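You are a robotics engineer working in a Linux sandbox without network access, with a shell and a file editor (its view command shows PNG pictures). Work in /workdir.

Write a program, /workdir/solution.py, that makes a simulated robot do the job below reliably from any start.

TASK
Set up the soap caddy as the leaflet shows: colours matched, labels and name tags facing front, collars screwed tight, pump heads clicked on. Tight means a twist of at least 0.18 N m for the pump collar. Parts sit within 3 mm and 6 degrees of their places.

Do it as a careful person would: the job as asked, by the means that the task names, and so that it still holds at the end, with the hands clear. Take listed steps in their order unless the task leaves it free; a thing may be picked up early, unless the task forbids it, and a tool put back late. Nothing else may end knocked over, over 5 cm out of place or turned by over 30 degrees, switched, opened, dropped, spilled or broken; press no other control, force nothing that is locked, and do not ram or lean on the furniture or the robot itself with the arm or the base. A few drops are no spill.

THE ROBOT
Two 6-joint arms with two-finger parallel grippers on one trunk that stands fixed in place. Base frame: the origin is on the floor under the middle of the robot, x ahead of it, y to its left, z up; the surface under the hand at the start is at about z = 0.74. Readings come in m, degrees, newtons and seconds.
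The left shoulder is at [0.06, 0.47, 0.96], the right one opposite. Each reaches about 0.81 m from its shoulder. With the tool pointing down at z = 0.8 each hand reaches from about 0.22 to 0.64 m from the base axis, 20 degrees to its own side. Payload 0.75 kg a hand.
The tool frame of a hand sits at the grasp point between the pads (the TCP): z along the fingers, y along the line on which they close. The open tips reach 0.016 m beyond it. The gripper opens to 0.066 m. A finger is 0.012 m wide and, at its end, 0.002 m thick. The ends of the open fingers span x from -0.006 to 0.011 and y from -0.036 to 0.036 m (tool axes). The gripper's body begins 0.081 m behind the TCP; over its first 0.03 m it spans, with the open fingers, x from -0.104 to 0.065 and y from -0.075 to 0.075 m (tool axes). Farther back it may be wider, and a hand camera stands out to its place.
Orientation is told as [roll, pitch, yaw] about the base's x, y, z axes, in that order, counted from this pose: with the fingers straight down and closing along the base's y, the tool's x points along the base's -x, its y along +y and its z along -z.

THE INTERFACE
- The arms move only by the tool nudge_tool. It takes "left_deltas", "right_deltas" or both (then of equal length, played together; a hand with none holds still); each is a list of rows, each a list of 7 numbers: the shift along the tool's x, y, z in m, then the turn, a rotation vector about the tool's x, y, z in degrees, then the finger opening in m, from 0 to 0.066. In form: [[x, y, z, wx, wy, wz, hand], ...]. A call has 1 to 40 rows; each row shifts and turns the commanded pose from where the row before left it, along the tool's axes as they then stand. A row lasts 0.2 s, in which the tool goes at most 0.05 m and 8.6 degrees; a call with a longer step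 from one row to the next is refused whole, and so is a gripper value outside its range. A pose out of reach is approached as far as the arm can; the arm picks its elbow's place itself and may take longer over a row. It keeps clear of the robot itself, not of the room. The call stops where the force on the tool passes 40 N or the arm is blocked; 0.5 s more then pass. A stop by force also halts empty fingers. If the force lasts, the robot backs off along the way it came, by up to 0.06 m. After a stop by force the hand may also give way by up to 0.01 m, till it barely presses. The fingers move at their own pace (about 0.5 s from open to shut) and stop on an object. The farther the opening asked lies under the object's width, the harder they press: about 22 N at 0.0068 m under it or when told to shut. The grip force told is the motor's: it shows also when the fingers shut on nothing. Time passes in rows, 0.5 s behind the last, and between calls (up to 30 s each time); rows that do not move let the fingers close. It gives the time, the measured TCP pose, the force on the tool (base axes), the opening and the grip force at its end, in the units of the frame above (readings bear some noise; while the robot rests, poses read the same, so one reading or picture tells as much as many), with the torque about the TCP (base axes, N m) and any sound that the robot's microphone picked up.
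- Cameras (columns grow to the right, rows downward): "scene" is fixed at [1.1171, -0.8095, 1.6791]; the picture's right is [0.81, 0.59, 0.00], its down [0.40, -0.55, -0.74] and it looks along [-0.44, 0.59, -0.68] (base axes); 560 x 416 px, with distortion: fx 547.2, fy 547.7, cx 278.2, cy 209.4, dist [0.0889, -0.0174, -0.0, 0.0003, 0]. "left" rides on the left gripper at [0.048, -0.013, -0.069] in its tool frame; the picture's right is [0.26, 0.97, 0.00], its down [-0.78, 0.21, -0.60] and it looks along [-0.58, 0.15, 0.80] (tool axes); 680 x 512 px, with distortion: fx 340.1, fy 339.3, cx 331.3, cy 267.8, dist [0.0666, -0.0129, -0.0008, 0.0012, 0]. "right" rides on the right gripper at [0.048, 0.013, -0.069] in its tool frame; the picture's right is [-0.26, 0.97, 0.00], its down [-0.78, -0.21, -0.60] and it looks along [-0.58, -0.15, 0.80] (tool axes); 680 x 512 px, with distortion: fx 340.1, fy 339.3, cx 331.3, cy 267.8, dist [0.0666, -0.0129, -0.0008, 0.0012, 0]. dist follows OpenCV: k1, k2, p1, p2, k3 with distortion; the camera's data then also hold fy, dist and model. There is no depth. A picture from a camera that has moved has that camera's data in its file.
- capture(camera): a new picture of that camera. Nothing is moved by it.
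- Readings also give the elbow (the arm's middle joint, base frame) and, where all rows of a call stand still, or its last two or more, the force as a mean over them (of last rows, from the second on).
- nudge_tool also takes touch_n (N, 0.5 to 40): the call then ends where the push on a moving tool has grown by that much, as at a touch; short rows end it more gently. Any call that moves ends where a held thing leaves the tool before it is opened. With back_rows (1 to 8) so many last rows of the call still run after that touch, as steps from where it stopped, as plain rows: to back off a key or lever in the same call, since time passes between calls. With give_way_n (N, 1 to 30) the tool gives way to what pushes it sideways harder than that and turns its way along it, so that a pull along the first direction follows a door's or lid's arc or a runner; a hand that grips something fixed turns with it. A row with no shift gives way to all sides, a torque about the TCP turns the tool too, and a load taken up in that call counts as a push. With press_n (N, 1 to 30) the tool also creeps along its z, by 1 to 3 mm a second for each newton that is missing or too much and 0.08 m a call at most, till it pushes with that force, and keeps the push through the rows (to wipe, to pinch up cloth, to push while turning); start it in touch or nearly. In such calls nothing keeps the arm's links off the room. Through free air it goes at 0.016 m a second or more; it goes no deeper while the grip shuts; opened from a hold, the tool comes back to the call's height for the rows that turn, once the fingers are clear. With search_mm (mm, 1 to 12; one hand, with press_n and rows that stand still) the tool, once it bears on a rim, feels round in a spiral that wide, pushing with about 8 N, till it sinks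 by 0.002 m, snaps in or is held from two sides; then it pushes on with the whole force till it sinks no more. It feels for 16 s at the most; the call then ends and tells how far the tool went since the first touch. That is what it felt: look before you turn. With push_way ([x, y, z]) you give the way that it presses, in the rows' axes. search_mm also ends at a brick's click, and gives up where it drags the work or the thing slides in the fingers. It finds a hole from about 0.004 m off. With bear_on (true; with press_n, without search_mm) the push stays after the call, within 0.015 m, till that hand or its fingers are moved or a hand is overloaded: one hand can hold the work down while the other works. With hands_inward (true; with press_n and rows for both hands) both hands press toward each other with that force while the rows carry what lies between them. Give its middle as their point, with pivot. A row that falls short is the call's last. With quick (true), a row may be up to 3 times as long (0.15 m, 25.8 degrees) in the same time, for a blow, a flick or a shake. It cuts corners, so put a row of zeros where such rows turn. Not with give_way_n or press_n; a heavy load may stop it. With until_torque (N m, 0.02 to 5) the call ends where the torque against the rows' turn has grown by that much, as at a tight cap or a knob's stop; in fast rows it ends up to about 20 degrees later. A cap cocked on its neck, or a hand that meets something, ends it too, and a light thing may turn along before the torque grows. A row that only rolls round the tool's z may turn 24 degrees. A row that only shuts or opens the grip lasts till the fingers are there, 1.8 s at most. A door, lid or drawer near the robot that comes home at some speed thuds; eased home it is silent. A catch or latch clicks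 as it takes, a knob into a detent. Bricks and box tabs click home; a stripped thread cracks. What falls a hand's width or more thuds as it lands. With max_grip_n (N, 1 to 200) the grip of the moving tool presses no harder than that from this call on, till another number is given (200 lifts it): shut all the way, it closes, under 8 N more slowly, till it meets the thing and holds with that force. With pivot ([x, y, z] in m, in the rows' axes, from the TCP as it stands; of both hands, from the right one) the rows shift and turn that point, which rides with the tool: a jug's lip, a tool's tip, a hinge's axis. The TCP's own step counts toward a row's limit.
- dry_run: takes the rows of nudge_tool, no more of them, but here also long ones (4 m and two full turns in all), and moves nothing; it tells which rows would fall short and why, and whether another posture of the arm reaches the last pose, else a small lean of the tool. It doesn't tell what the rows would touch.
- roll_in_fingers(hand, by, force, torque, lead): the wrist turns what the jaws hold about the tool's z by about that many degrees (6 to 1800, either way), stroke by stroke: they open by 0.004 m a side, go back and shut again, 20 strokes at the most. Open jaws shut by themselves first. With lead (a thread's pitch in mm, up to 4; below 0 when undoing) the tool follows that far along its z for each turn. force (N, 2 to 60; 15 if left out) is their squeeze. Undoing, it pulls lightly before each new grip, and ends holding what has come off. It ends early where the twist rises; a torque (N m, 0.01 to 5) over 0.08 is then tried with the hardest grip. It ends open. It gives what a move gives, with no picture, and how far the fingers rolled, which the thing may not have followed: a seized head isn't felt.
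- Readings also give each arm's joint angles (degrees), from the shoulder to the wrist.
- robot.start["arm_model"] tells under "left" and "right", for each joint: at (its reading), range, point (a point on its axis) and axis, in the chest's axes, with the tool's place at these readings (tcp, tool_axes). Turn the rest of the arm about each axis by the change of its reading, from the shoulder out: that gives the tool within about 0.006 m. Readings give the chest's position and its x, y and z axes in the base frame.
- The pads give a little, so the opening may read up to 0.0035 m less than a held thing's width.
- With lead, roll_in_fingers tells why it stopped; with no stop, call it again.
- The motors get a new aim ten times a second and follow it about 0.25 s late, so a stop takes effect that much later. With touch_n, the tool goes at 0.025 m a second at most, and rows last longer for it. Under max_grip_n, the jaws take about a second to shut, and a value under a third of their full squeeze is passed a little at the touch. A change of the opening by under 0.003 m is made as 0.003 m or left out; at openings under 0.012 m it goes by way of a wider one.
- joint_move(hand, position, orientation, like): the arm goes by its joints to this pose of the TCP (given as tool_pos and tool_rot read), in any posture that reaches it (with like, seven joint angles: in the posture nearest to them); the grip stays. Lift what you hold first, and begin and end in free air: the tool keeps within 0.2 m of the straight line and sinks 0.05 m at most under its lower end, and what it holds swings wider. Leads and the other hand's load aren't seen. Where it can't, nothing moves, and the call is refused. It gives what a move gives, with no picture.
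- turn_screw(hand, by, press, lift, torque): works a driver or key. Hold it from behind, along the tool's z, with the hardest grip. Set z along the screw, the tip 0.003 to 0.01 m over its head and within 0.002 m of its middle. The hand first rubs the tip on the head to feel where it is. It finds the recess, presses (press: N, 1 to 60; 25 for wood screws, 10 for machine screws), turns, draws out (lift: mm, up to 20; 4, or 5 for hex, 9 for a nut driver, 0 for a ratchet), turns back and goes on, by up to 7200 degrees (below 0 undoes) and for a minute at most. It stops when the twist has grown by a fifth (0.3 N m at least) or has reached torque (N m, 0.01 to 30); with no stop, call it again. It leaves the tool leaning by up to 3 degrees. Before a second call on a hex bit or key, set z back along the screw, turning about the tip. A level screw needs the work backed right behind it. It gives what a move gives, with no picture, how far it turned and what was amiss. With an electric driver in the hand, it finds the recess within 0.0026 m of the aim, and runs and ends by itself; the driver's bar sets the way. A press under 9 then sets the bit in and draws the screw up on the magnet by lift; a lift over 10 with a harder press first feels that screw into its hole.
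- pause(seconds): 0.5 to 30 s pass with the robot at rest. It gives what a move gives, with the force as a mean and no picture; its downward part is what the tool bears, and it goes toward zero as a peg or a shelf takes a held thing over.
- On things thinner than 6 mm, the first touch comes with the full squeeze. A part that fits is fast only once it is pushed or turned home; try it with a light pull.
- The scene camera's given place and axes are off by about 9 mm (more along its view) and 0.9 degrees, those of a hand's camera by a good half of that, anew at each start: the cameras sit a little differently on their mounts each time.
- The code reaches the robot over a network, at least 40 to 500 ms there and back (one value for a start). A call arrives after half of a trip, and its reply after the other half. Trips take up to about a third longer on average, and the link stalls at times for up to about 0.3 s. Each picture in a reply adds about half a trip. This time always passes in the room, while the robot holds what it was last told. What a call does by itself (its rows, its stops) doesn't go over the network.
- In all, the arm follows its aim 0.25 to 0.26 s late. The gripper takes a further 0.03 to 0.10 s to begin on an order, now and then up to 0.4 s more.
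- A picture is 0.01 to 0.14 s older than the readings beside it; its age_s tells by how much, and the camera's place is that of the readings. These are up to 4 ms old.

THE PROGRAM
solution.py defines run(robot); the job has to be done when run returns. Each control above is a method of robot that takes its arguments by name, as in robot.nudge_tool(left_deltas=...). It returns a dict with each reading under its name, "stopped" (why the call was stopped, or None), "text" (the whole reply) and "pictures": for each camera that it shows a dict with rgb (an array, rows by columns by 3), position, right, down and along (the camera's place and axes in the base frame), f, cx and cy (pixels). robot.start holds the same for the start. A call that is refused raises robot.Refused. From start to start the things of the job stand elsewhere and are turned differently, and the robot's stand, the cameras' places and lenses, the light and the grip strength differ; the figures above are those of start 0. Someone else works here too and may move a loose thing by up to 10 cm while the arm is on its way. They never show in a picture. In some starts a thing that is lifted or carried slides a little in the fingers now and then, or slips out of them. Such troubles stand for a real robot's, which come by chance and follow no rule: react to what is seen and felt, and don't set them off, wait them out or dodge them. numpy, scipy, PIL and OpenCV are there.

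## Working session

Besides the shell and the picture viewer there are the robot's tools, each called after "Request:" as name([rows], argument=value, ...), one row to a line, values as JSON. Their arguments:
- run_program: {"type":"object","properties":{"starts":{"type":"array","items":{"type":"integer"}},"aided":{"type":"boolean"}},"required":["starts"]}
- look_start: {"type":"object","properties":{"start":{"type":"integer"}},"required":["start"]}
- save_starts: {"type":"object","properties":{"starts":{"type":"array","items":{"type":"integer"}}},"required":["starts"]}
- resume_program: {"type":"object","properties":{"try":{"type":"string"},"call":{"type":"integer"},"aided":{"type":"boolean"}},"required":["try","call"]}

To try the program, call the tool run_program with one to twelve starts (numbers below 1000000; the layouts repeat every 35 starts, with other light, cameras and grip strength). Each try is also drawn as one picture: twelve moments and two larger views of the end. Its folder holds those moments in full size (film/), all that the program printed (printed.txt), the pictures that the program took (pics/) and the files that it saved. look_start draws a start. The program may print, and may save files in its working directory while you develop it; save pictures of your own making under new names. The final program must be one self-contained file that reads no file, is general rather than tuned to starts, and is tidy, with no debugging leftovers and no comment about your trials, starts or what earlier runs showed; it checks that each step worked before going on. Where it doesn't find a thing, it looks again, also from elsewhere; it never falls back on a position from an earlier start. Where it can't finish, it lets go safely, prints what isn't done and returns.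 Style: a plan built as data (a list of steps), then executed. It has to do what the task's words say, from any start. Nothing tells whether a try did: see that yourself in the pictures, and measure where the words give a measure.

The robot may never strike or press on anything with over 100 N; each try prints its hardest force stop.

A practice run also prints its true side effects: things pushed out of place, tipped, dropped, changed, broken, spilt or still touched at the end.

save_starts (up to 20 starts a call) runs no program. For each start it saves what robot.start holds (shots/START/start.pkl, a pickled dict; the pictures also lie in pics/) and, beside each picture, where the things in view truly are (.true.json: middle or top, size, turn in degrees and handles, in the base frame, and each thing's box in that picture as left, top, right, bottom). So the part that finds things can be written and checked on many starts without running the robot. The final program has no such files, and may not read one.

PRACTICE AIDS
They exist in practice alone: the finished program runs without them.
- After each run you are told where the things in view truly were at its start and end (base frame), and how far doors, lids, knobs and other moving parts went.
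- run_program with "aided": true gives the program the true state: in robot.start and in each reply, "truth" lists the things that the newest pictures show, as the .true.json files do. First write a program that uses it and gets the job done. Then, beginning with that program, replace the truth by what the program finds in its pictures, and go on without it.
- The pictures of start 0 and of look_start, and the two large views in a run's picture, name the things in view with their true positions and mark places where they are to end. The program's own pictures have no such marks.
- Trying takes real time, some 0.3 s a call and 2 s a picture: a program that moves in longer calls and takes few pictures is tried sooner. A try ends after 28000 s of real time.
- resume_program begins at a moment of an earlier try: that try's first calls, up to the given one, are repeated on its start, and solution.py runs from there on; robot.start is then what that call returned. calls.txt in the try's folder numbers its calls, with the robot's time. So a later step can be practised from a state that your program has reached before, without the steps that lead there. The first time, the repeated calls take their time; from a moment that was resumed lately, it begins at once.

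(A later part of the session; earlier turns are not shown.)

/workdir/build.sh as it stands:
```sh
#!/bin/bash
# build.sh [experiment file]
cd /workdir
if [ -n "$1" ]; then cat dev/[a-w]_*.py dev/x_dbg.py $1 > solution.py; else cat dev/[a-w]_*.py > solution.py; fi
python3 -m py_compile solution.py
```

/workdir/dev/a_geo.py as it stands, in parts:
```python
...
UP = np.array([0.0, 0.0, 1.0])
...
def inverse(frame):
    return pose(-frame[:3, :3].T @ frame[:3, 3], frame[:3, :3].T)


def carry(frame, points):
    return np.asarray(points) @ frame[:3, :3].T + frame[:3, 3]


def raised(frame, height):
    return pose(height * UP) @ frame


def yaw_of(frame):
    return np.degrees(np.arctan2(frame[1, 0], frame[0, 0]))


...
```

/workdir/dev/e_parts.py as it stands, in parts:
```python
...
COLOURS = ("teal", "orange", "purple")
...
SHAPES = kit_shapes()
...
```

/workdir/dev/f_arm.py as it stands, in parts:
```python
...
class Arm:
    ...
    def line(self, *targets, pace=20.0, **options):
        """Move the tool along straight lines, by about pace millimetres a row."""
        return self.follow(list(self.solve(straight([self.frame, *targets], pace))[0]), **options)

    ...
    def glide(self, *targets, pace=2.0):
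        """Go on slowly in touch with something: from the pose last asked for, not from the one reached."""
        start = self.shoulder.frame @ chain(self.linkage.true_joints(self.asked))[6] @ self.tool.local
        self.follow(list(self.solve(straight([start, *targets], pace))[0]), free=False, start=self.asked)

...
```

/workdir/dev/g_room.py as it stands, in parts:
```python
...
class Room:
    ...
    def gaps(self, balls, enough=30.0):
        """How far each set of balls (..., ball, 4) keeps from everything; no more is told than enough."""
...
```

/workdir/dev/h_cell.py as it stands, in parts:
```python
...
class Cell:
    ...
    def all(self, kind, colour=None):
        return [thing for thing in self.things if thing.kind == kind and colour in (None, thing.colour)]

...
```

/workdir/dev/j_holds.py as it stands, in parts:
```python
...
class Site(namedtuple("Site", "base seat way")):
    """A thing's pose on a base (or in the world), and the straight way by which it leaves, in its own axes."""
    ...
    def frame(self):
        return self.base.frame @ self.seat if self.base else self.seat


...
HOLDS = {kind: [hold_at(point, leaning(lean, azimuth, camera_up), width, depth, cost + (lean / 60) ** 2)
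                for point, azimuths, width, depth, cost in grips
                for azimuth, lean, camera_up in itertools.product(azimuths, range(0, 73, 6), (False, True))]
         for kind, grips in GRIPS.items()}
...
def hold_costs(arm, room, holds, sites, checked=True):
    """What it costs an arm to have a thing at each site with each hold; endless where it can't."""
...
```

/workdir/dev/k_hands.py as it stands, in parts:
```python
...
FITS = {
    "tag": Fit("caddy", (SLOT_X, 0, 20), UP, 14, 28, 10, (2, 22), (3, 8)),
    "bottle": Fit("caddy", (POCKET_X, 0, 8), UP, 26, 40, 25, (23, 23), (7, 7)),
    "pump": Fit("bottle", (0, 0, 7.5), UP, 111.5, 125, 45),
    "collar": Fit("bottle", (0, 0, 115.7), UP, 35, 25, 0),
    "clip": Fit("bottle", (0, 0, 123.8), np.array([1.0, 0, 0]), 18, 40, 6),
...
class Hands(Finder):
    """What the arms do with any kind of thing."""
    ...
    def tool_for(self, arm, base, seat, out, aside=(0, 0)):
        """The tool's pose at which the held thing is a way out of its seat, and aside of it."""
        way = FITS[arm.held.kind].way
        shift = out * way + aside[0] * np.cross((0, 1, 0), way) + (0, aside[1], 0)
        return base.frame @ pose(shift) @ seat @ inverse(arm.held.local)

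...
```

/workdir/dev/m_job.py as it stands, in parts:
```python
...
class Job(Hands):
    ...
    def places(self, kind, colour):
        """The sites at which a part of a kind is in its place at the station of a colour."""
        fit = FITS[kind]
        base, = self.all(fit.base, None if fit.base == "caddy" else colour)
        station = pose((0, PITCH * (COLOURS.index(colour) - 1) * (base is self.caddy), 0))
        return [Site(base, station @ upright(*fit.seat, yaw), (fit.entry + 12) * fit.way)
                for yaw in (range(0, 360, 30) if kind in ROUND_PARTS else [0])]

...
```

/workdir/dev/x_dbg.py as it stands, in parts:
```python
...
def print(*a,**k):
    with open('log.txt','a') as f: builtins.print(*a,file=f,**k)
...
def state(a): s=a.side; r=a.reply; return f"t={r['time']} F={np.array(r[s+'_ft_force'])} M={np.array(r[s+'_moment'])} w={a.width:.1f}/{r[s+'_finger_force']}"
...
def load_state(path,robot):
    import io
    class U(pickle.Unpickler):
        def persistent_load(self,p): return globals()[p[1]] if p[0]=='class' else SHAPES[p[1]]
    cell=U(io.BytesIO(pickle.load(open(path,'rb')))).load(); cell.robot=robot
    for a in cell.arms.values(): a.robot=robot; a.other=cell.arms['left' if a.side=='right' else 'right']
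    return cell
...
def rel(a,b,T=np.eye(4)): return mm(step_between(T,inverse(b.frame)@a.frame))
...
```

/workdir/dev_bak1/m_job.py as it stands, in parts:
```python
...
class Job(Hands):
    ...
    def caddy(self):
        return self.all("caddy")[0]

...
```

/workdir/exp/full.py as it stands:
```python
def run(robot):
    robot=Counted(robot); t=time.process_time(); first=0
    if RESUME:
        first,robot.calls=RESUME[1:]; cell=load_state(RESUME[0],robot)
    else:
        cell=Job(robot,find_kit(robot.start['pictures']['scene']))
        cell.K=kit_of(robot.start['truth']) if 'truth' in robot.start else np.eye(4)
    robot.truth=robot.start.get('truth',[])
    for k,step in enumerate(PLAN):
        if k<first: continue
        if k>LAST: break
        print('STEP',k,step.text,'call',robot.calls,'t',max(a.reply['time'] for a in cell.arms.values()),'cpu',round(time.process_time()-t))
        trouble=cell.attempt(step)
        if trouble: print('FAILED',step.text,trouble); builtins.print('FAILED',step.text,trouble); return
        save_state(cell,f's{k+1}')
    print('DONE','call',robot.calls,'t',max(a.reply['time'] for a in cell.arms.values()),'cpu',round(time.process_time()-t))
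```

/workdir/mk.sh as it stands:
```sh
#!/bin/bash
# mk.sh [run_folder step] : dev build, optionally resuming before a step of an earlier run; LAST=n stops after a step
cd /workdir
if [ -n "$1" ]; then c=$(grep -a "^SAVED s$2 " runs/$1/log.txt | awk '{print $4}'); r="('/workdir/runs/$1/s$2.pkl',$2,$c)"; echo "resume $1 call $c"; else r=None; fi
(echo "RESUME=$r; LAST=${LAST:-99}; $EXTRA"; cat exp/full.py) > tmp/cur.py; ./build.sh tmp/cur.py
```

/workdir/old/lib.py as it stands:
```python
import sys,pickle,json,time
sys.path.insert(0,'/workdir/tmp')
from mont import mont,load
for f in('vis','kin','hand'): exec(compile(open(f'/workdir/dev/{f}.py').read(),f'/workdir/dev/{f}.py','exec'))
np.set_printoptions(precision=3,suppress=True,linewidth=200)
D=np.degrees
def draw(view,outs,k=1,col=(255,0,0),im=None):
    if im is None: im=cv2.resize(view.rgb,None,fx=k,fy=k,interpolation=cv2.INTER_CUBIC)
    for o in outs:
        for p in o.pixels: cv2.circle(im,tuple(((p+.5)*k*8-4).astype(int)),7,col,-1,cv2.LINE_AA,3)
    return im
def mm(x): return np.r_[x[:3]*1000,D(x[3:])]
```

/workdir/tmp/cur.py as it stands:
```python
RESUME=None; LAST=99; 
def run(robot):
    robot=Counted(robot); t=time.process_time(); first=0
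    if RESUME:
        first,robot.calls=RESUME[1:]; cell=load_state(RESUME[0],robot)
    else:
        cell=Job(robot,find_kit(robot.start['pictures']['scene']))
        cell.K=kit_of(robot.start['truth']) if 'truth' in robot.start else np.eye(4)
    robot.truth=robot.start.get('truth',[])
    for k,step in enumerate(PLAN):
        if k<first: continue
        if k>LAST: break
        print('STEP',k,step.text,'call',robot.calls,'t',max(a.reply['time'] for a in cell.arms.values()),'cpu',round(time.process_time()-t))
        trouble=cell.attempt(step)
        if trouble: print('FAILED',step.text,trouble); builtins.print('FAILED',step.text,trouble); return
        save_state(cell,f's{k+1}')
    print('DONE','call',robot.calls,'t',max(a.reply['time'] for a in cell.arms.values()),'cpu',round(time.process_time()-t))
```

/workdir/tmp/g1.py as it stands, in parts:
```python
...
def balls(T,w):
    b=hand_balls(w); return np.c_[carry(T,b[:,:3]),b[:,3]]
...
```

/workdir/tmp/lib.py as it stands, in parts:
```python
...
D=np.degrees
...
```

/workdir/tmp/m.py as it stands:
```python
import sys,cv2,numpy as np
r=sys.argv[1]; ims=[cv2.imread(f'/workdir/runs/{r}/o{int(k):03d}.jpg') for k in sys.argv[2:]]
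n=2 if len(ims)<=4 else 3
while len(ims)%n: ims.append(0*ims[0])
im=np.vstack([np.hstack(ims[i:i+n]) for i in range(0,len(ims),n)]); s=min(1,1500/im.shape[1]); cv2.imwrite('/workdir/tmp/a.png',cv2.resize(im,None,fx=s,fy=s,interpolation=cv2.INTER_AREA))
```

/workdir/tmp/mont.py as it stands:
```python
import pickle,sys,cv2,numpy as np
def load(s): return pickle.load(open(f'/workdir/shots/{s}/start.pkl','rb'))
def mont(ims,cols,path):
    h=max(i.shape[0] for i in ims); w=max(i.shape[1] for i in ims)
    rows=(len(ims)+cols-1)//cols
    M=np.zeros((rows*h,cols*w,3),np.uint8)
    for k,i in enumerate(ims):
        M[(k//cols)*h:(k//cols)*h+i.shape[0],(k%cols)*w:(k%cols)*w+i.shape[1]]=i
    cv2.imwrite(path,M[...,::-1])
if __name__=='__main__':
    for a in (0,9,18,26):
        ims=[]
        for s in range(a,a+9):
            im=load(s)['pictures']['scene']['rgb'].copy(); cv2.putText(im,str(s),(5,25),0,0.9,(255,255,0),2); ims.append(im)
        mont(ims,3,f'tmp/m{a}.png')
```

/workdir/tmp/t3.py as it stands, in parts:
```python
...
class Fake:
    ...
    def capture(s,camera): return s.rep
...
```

```bash
cd /workdir && cat tmp/lib.py; cat > tmp/g2.py <<'E'
from stub import *
class R: pass
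cell=load_state('/workdir/runs/048_start68/s21.pkl',R())
print('shoulders',[a.shoulder.frame[:3,3].round() for a in cell.arms.values()], cell.caddy.frame[:3,3].round())
th=cell.all('clip','purple')[0]; print(th.frame[:3,3],yaw_of(th.frame))
room=cell.room(without=[th])
def table(name,site):
    for a in cell.arms.values():
        for chk in (False,True):
            c=hold_costs(a,room,HOLDS['clip'],[site],chk)[0]
            out=[]
            for k in np.flatnonzero(np.isfinite(c)):
                h=HOLDS['clip'][k]; z=-h.tool[:3,2]; out.append(f"{D(np.arctan2(z[1],z[0]))%360:.0f}/{D(np.arccos(min(z[2],1))):.0f}{'u' if h.tool[2,0]>0 else 'd'}:{c[k]:.0f}")
            print(name,a.side,chk,' '.join(o for o in out if o.startswith('180/') or chk))
table('src',Site(None,th.frame,40*UP))
for c in COLOURS: table(c,cell.places('clip',c)[0])
E
cd tmp && python3 g2.py
```

```text
import sys,pickle,json,time,glob
sys.path.insert(0,'/workdir/tmp')
from mont import mont,load
for f in sorted(glob.glob('/workdir/dev/[a-w]_*.py')): exec(compile(open(f).read(),f,'exec'))
np.set_printoptions(precision=3,suppress=True,linewidth=200)
D=np.degrees
def draw(view,outs,k=1,col=(255,0,0),im=None):
    if im is None: im=cv2.resize(view.rgb,None,fx=k,fy=k,interpolation=cv2.INTER_CUBIC)
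    for o in outs:
        for p in o.pixels: cv2.circle(im,tuple(((p+.5)*k*8-4).astype(int)),7,col,-1,cv2.LINE_AA,3)
    return im
def mm(x): return np.r_[x[:3],D(x[3:])]Traceback (most recent call last):
  File "/workdir/tmp/g2.py", line 3, in <module>
    cell=load_state('/workdir/runs/048_start68/s21.pkl',R())
         ^^^^^^^^^^
NameError: name 'load_state' is not defined
```

```bash
cd /workdir/tmp && cat > ld.py <<'E'
from stub import *
import io
def load_state(path):
    class U(pickle.Unpickler):
        def persistent_load(self,p): return globals()[p[1]] if p[0]=='class' else SHAPES[p[1]]
        def find_class(self,m,n): return globals()[n] if n in globals() and isinstance(globals()[n],type) and not m.startswith('numpy') else super().find_class(m,n)
    cell=U(io.BytesIO(pickle.load(open(path,'rb')))).load()
    for a in cell.arms.values(): a.other=cell.arms['left' if a.side=='right' else 'right']
    return cell
E
sed -i 's/from stub import \*/from ld import */; s/,R())/)/' g2.py; python3 g2.py
```

```text
shoulders [array([-512., -506.,  221.]), array([-510.,  437.,  218.])] [-42.  13.   0.]
[ 130.933 -206.17     3.996] -0.243050203162198
src right False 180/48d:2 180/48u:1 180/54d:1 180/54u:1 180/60d:2 180/60u:2 180/66d:2
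src right True 180/48d:2 212/36u:5 225/42d:5
src left False 
src left True 
teal right False 180/30u:1 180/36d:1 180/36u:1 180/42d:1 180/42u:1 180/48d:1 180/48u:1 180/54d:1 180/54u:1 180/60d:1 180/60u:1 180/66d:1 180/66u:1 180/72d:1 180/72u:1
teal right True 180/36d:1 180/42d:1 200/24d:4 200/30d:3 200/36d:3 200/42d:3 212/24d:4 212/30d:3 212/36d:3 212/42d:4 212/48d:4
teal left False 180/48d:1 180/48u:1 180/54d:1 180/54u:1 180/60d:1 180/60u:1 180/66d:1 180/66u:1 180/72d:1 180/72u:1
teal left True 148/36d:4 148/42d:4 148/48d:4 160/36d:4 160/42d:4
orange right False 
orange right True 212/42d:4 212/48d:4
orange left False 180/24d:1 180/24u:1 180/30d:0 180/30u:0 180/36d:0 180/36u:0 180/42d:1 180/42u:0 180/48d:1 180/48u:1 180/54d:1 180/54u:1 180/60d:1 180/60u:1 180/66d:1 180/66u:1 180/72d:1 180/72u:1
orange left True 180/24d:1 180/30d:0 180/36d:0 180/42d:1 135/18d:4 148/18d:4 148/24d:3 148/24u:4 148/30d:3 148/36d:3 148/42d:4 148/48d:4 160/18u:4 160/24d:3 160/30d:3 160/36d:3 160/42d:3 160/48d:4
purple right False 
purple right True 
purple left False 180/6u:1 180/12d:0 180/12u:0 180/18d:0 180/18u:0 180/24d:0 180/24u:0 180/30d:0 180/30u:0 180/36d:0 180/36u:0 180/42d:0 180/42u:0 180/48d:1 180/48u:1 180/54d:1 180/54u:1 180/60d:1 180/60u:1 180/66d:1 180/66u:1 180/72d:1 180/72u:1
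purple left True 180/6u:1 180/12d:0 180/12u:0 180/18d:0 180/24d:0 180/30d:0 180/36d:0 180/42d:0 135/6d:4 135/12d:3 135/18d:3 148/6d:4 148/12d:3 148/18d:3 148/24d:3 148/30d:3 148/36d:3 148/42d:4 160/6d:4 160/6u:4 160/12d:3 160/12u:3 160/18d:3 160/18u:3 160/24d:3 160/30d:3 160/36d:3 160/42d:4 160/48d:4 200/12d:4 200/12u:4 200/18d:3 200/18u:3 200/24d:3 200/30d:3 200/36d:3 200/42d:3 200/48d:4 212/12u:4 212/18d:4 212/18u:4 212/24d:4 212/24u:3 212/30d:3 212/36d:3 212/42d:4 212/48d:4
```

```bash
cd /workdir && cat > tmp/ex1.py <<'E'
def show(cell,arm,tag):
    r=cell.robot.capture(camera=arm.other.side); cv2.imwrite(f'x_{tag}.jpg',r['pictures'][arm.other.side]['rgb'][...,::-1])
    cell.robot.capture(camera='scene'); out=[]
    for u in cell.robot.truth:
        p=carry(inverse(cell.K),1000*np.array(u['centre']))
        if abs(p[1])<140: out.append(f"{u['name'].split()[-1][:4]}{p.round(1)}{u['yaw']:.0f}")
    print('  TRUTH',tag,' '.join(sorted(out)))
def slide_on(self, arm, base, seat):
    arm.line(raised(self.tool_for(arm, base, seat, FITS["clip"].entry + 3), 2), pace=4)
    print('      mouth', rel(arm.held, base, seat), state(arm)); show(self,arm,'a')
    arm.line(raised(self.tool_for(arm, base, seat, -5), 2), pace=5, free=False)
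    print('      slid', rel(arm.held, base, seat), state(arm)); show(self,arm,'b')
    print('      gaps', self.room(arm,without=[base]).gaps(arm.balls(arm.joints[None],21)))
    arm.glide(raised(self.tool_for(arm, base, seat, -1.5), 0.5)); show(self,arm,'c')
Hands.slide_on=slide_on
E
LAST=22 EXTRA="exec(open('/workdir/tmp/ex1.py').read())" ./mk.sh 048_start52 22
```

```text
resume 048_start52 call 617
```

Request:
resume_program(try="048_start52", call=617, aided=true)

```text
start 52: the program ran to its end; ended at 1300 s after 52 calls; force stops 0; side effects: none; picture: runs/049_start52/film.png
truly, at the start (base frame, m): square pump bottle middle [0.48, -0.368, 0.803], turned 99.0 degrees; name tag middle [0.574, -0.281, 0.762], turned 91.0 degrees; dip tube pump middle [0.451, 0.14, 0.819], turned 91.0 degrees; lock clip middle [0.658, -0.45, 0.75], turned 91.0 degrees; square pump bottle middle [0.479, -0.283, 0.803], turned 85.0 degrees; name tag middle [0.576, -0.451, 0.762], turned 91.0 degrees; dip tube pump middle [0.45, 0.212, 0.819], turned 91.0 degrees; lock clip middle [0.657, -0.365, 0.75], turned 91.0 degrees; square pump bottle middle [0.481, -0.453, 0.803], turned 95.0 degrees; name tag middle [0.575, -0.366, 0.762], turned 91.0 degrees; dip tube pump middle [0.449, 0.284, 0.819], turned 91.0 degrees; lock clip middle [0.656, -0.28, 0.75], turned 91.0 degrees; pump collar middle [0.548, 0.128, 0.752], turned 91.0 degrees; press-on pump head middle [0.641, 0.133, 0.754], turned 106.0 degrees; pump collar middle [0.556, 0.229, 0.752], turned 17.0 degrees; press-on pump head middle [0.64, 0.212, 0.754], turned 81.0 degrees
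truly, at the end (base frame, m): square pump bottle middle [0.467, -0.116, 0.807], turned 89.0 degrees; name tag middle [0.512, -0.116, 0.778], turned 89.0 degrees; dip tube pump middle [0.466, -0.115, 0.827], turned 114.0 degrees; lock clip middle [0.658, -0.45, 0.75], turned 91.0 degrees; square pump bottle middle [0.468, -0.044, 0.807], turned 89.0 degrees; name tag middle [0.512, -0.045, 0.778], turned 89.0 degrees; dip tube pump middle [0.468, -0.044, 0.827], turned 150.0 degrees; lock clip middle [0.478, -0.044, 0.878], turned 89.0 degrees; square pump bottle middle [0.468, 0.029, 0.807], turned 89.0 degrees; name tag middle [0.513, 0.027, 0.778], turned 89.0 degrees; dip tube pump middle [0.469, 0.028, 0.827], turned 144.0 degrees; lock clip middle [0.579, 0.069, 0.753], turned -89.0 degrees; pump collar middle [0.467, -0.116, 0.864], turned -71.0 degrees; press-on pump head middle [0.642, 0.133, 0.754], turned 106.0 degrees; pump collar middle [0.468, -0.044, 0.864], turned -116.0 degrees; press-on pump head middle [0.641, 0.212, 0.754], turned 81.0 degrees
```

```bash
cd /workdir; grep -a -A30 "own " runs/049_start52/log.txt | sed -E 's/\[ +/[/g; s/  +/ /g' | cut -c1-600; python3 - <<'E'
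import cv2,numpy as np
cv2.imwrite('tmp/a.png',np.hstack([cv2.imread(f'runs/049_start52/x_{t}.jpg')[0:330,130:560] for t in 'abc']))
E
```

```text
== orange clip right lean 24 az 180 down w21.8 cost 0.34 [-48.79 34.13 132.2 ] passes 0
 ! 1226.2 ['right hand out of reach, approached as far as the arm can: row 10 (row 10: joint 2 at its end (1 is at the shoulder); short by 0.004 m and 0.0 degrees)']
TROUBLE slide the orange lock clip on : the right arm was held up: out of reach 618
== orange clip right lean 24 az 180 down w21.8 cost 0.34 [-48.79 34.13 132.2 ] passes 0
 look 1 sighted tool [-0.67 0.12 -0.04 0.01 0.21 -0.01] r orange clip:0.00 0.1s
TROUBLE slide the orange lock clip on : the orange clip is not where it was 623
 review orange clip
 look 2 locate tool [-0.41 -0.19 0.25 -0.03 0.11 -0.07] r orange clip:0.00 0.1s
 look 3 locate tool [-0.93 -0.64 -0.46 -0.37 0.16 0.2 ] r caddy:0.61 orange clip:0.00 0.2s
 look 4 survey tool [-0.14 0.98 0.38 0.13 0.02 0.09] r tray:1.00 tray:0.86 caddy:0.73 0.2s
 look 5 survey tool [0.13 -0.14 0.09 -0.01 -0.03 -0.05] r tray:1.00 0.1s
 look 6 survey tool [-0.49 -0.08 -0.11 -0.16 0.09 0.12] r tray:1.00 tray:0.87 caddy:0.70 0.1s
 hit orange clip 0.6 0.9 [131.25 -203.23 4. ] -5
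 hit orange clip 0.44 0.9 [131.26 -203.19 4. ] -5
 hit orange clip 0.43 0.33 [142.09 -200.12 4. ] -143
 hit orange clip 0.41 0.31 [138.96 -210.29 4. ] 125
== orange clip right lean 18 az 175 up w21.8 cost 0.29 [-48.71 33.99 132.16] passes 0
 look 10 sighted tool [0.28 -0.03 -0.57 -0.04 -0.1 0.13] r 0.1s
 look 11 sighted tool [-0.08 0.24 -0.43 0.09 0.01 -0.01] r 0.1s
 look 12 grasp tool [0.21 -0.07 -0.25 0.02 -0.05 0. ] r 0.1s
 look 13 held [0.99, 0.95, 0.91] [2.7 -0.16 -1.59 -0.23 0.46 2.08]
 look 14 held [0.76, 0.76, 0.72] [2.08 -0.45 -1.37 0.84 -2.54 2.18]
 look 15 line_up tool [0.2 0.13 0.8 0.04 -0.1 -0.07] r caddy:0.77 orange clip:0.89 purple clip:0.01 0.6s
 own [26.01 0.99 1.38 0.04 -0. -0.2 ] [2.12 -0.48 -1.57 0.79 -2.62 2.33] truth-belief [1.47 0.05 0.47]
 look 16 line_up tool [-0.19 -0.21 -0.11 -0.02 0.04 0.04] l caddy:0.92 purple clip:0.00 orange clip:0.90 0.5s
 obs [26.01 0.97 1.92 0.28 -1.25 -0.42] [2.34 -0.47 -2.08 0.94 -1.38 2.58] truth-belief [1.5 0.1 -0.21]
 mouth [20.04 0.13 -0.48 0.05 -0.09 -0.06] t=1290.6 F=[4.8 5.4 -1.7] M=[0.09 -0.14 0.04] w=21.0/32.8
 TRUTH a bott[-46.5 107.1 67. ]89 bott[-47.5 34.1 67. ]89 bott[-49.5 -37.8 67. ]89 clip[-20.6 32.8 138. ]89 coll[-47.5 34.1 124. ]-116 coll[-49.5 -37.8 124. ]-71 pump[-45.5 106.1 87. ]144 pump[-47.5 34.1 87. ]150 pump[-50.5 -36.8 87. ]114 tag[-1.6 104.5 38. ]89 tag[-4.5 -38.5 38. ]89 tag[-3.6 32.5 38. ]89
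 slid [-3.15 0.94 3.08 0.17 -0. 0.21] t=1292.8 F=[6. 8.4 -0.6] M=[-0.11 0.11 -0.06] w=21.0/32.0
 TRUTH b bott[-46.5 107.1 67. ]89 bott[-49.5 34.2 68. ]89 bott[-49.5 -37.8 67. ]89 clip[-43.5 34.1 141. ]89 coll[-49.5 -37.8 124. ]-71 coll[-50.5 34.2 125. ]-116 pump[-45.5 106.1 87. ]144 pump[-49.5 34.2 88. ]150 pump[-50.5 -36.8 87. ]114 tag[-1.6 104.5 38. ]89 tag[-4.5 -38.5 38. ]89 tag[-3.6 32.5 38. ]89
 gaps [-5.98]
 TRUTH c bott[-46.5 107.1 67. ]89 bott[-48.5 34.1 68. ]89 bott[-49.5 -37.8 67. ]89 clip[-43.6 32.1 139. ]89 coll[-49.5 -37.8 124. ]-71 coll[-49.6 33.2 125. ]-116 pump[-45.5 106.1 87. ]144 pump[-49.5 34.2 88. ]150 pump[-50.5 -36.8 87. ]114 tag[-1.6 104.5 38. ]89 tag[-4.5 -38.5 38. ]89 tag[-3.6 32.5 38. ]89
 look 17 held [0.86, 0.82, 0.79] [2.75 -0.43 -2.08 1.3 -0.31 2.49]
 home [-2.34 -1.31 1.12 0.42 -0.65 0.35] t=1294.3 F=[-2.9 -3.6 0.3] M=[-0.01 -0.05 0.01] w=21.0/33.0
 look 18 sighted tool [-0.08 -0.08 0.3 0.06 0.05 -0.14] r pump:0.46 caddy:0.79 purple clip:0.01 0.6s
 seated [3.55 -0.12 0. -0. -0. 0.84] truth-belief [1.3 0.36 -0.16] 669 
SAVED s23 call 669
DONE call 669 t 1299.7 cpu 8
```

View /workdir/tmp/a.png

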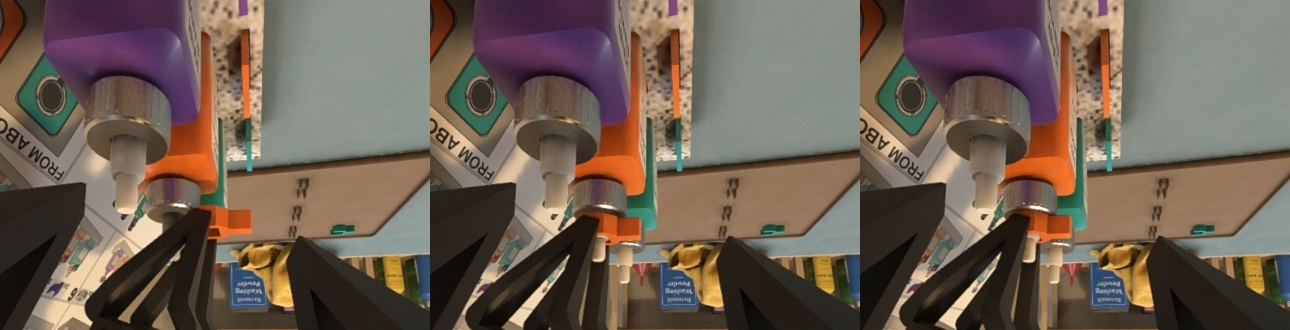

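```bash
cd /workdir && ls runs/049_start52/film; sed -n 612,626p runs/049_start52/calls.txt;  sed -n 612,622p runs/048_start52/calls.txt; python3 tmp/m.py 049_start52 3 4 6 15
```

```text
00_0s.png
01_82s.png
02_148s.png
03_198s.png
04_251s.png
05_373s.png
06_471s.png
07_658s.png
08_827s.png
09_1026s.png
10_1293s.png
11_1300s.png
612 1213.7 s capture
613 1215.2 s joint_move
614 1216.2 s nudge_tool
615 1218.0 s nudge_tool
616 1218.0 s capture
617 1223.6 s nudge_tool
618 1226.2 s nudge_tool
619 1227.3 s joint_move
620 1229.2 s nudge_tool
621 1230.0 s joint_move
622 1232.4 s nudge_tool
623 1232.5 s capture
624 1233.4 s joint_move
625 1234.6 s nudge_tool
626 1235.3 s joint_move
612 1212.1 s capture
613 1213.6 s joint_move
614 1214.6 s nudge_tool
615 1216.3 s nudge_tool
616 1216.4 s capture
617 1222.0 s nudge_tool
618 1222.0 s capture
619 1223.7 s nudge_tool
620 1223.7 s capture
621 1224.7 s joint_move
622 1226.4 s nudge_tool
```

View /workdir/runs/049_start52/film.png

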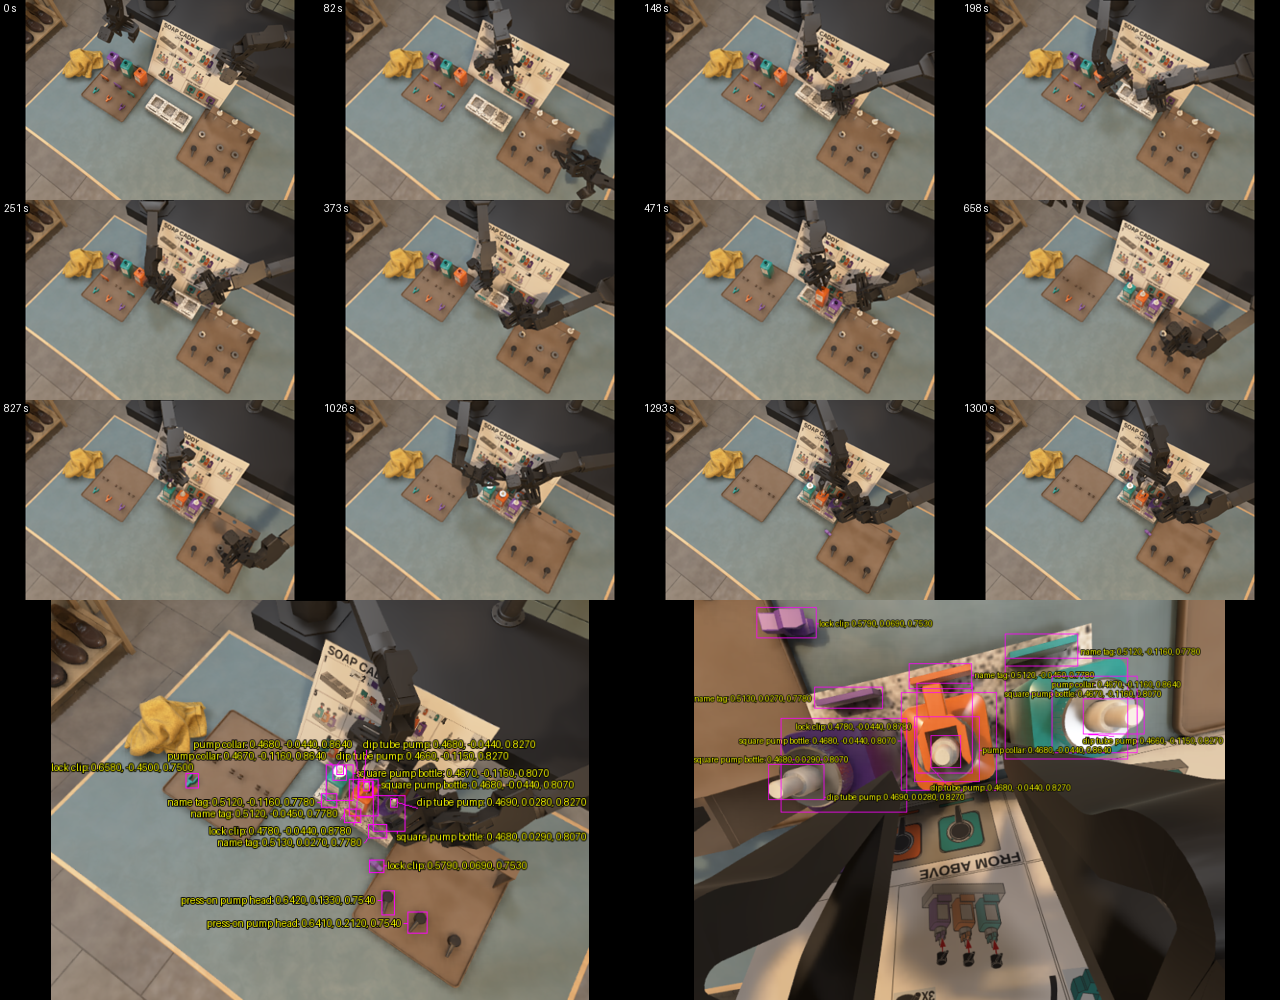

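View /workdir/tmp/a.png

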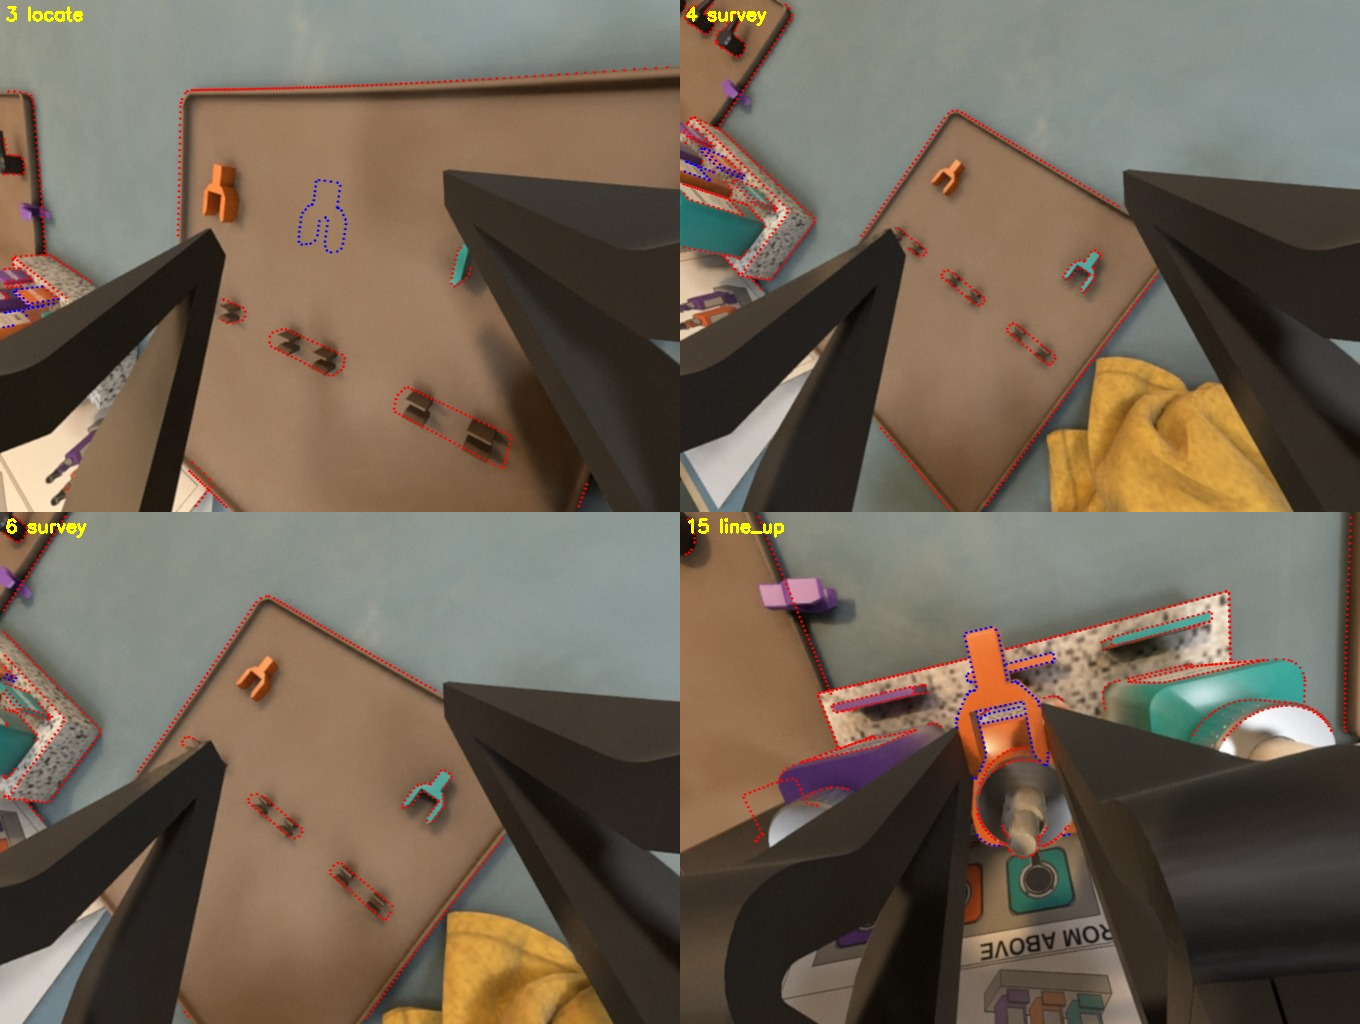

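```bash
cd /workdir && ls runs/049_start52/pics | head -5; ls runs/049_start52/pics | wc -l; ls runs/048_start52/pics | wc -l; ls runs/049_start52/pics | tail -60 | head -20
```

```text
669_right.json
669_right.png
674_right.json
674_right.png
676_right.json
42
456
669_right.json
669_right.png
674_right.json
674_right.png
676_right.json
676_right.png
678_right.json
678_right.png
680_right.json
680_right.png
682_right.json
682_right.png
686_right.json
686_right.png
688_right.json
688_right.png
692_right.json
692_right.png
696_right.json
696_right.png
```

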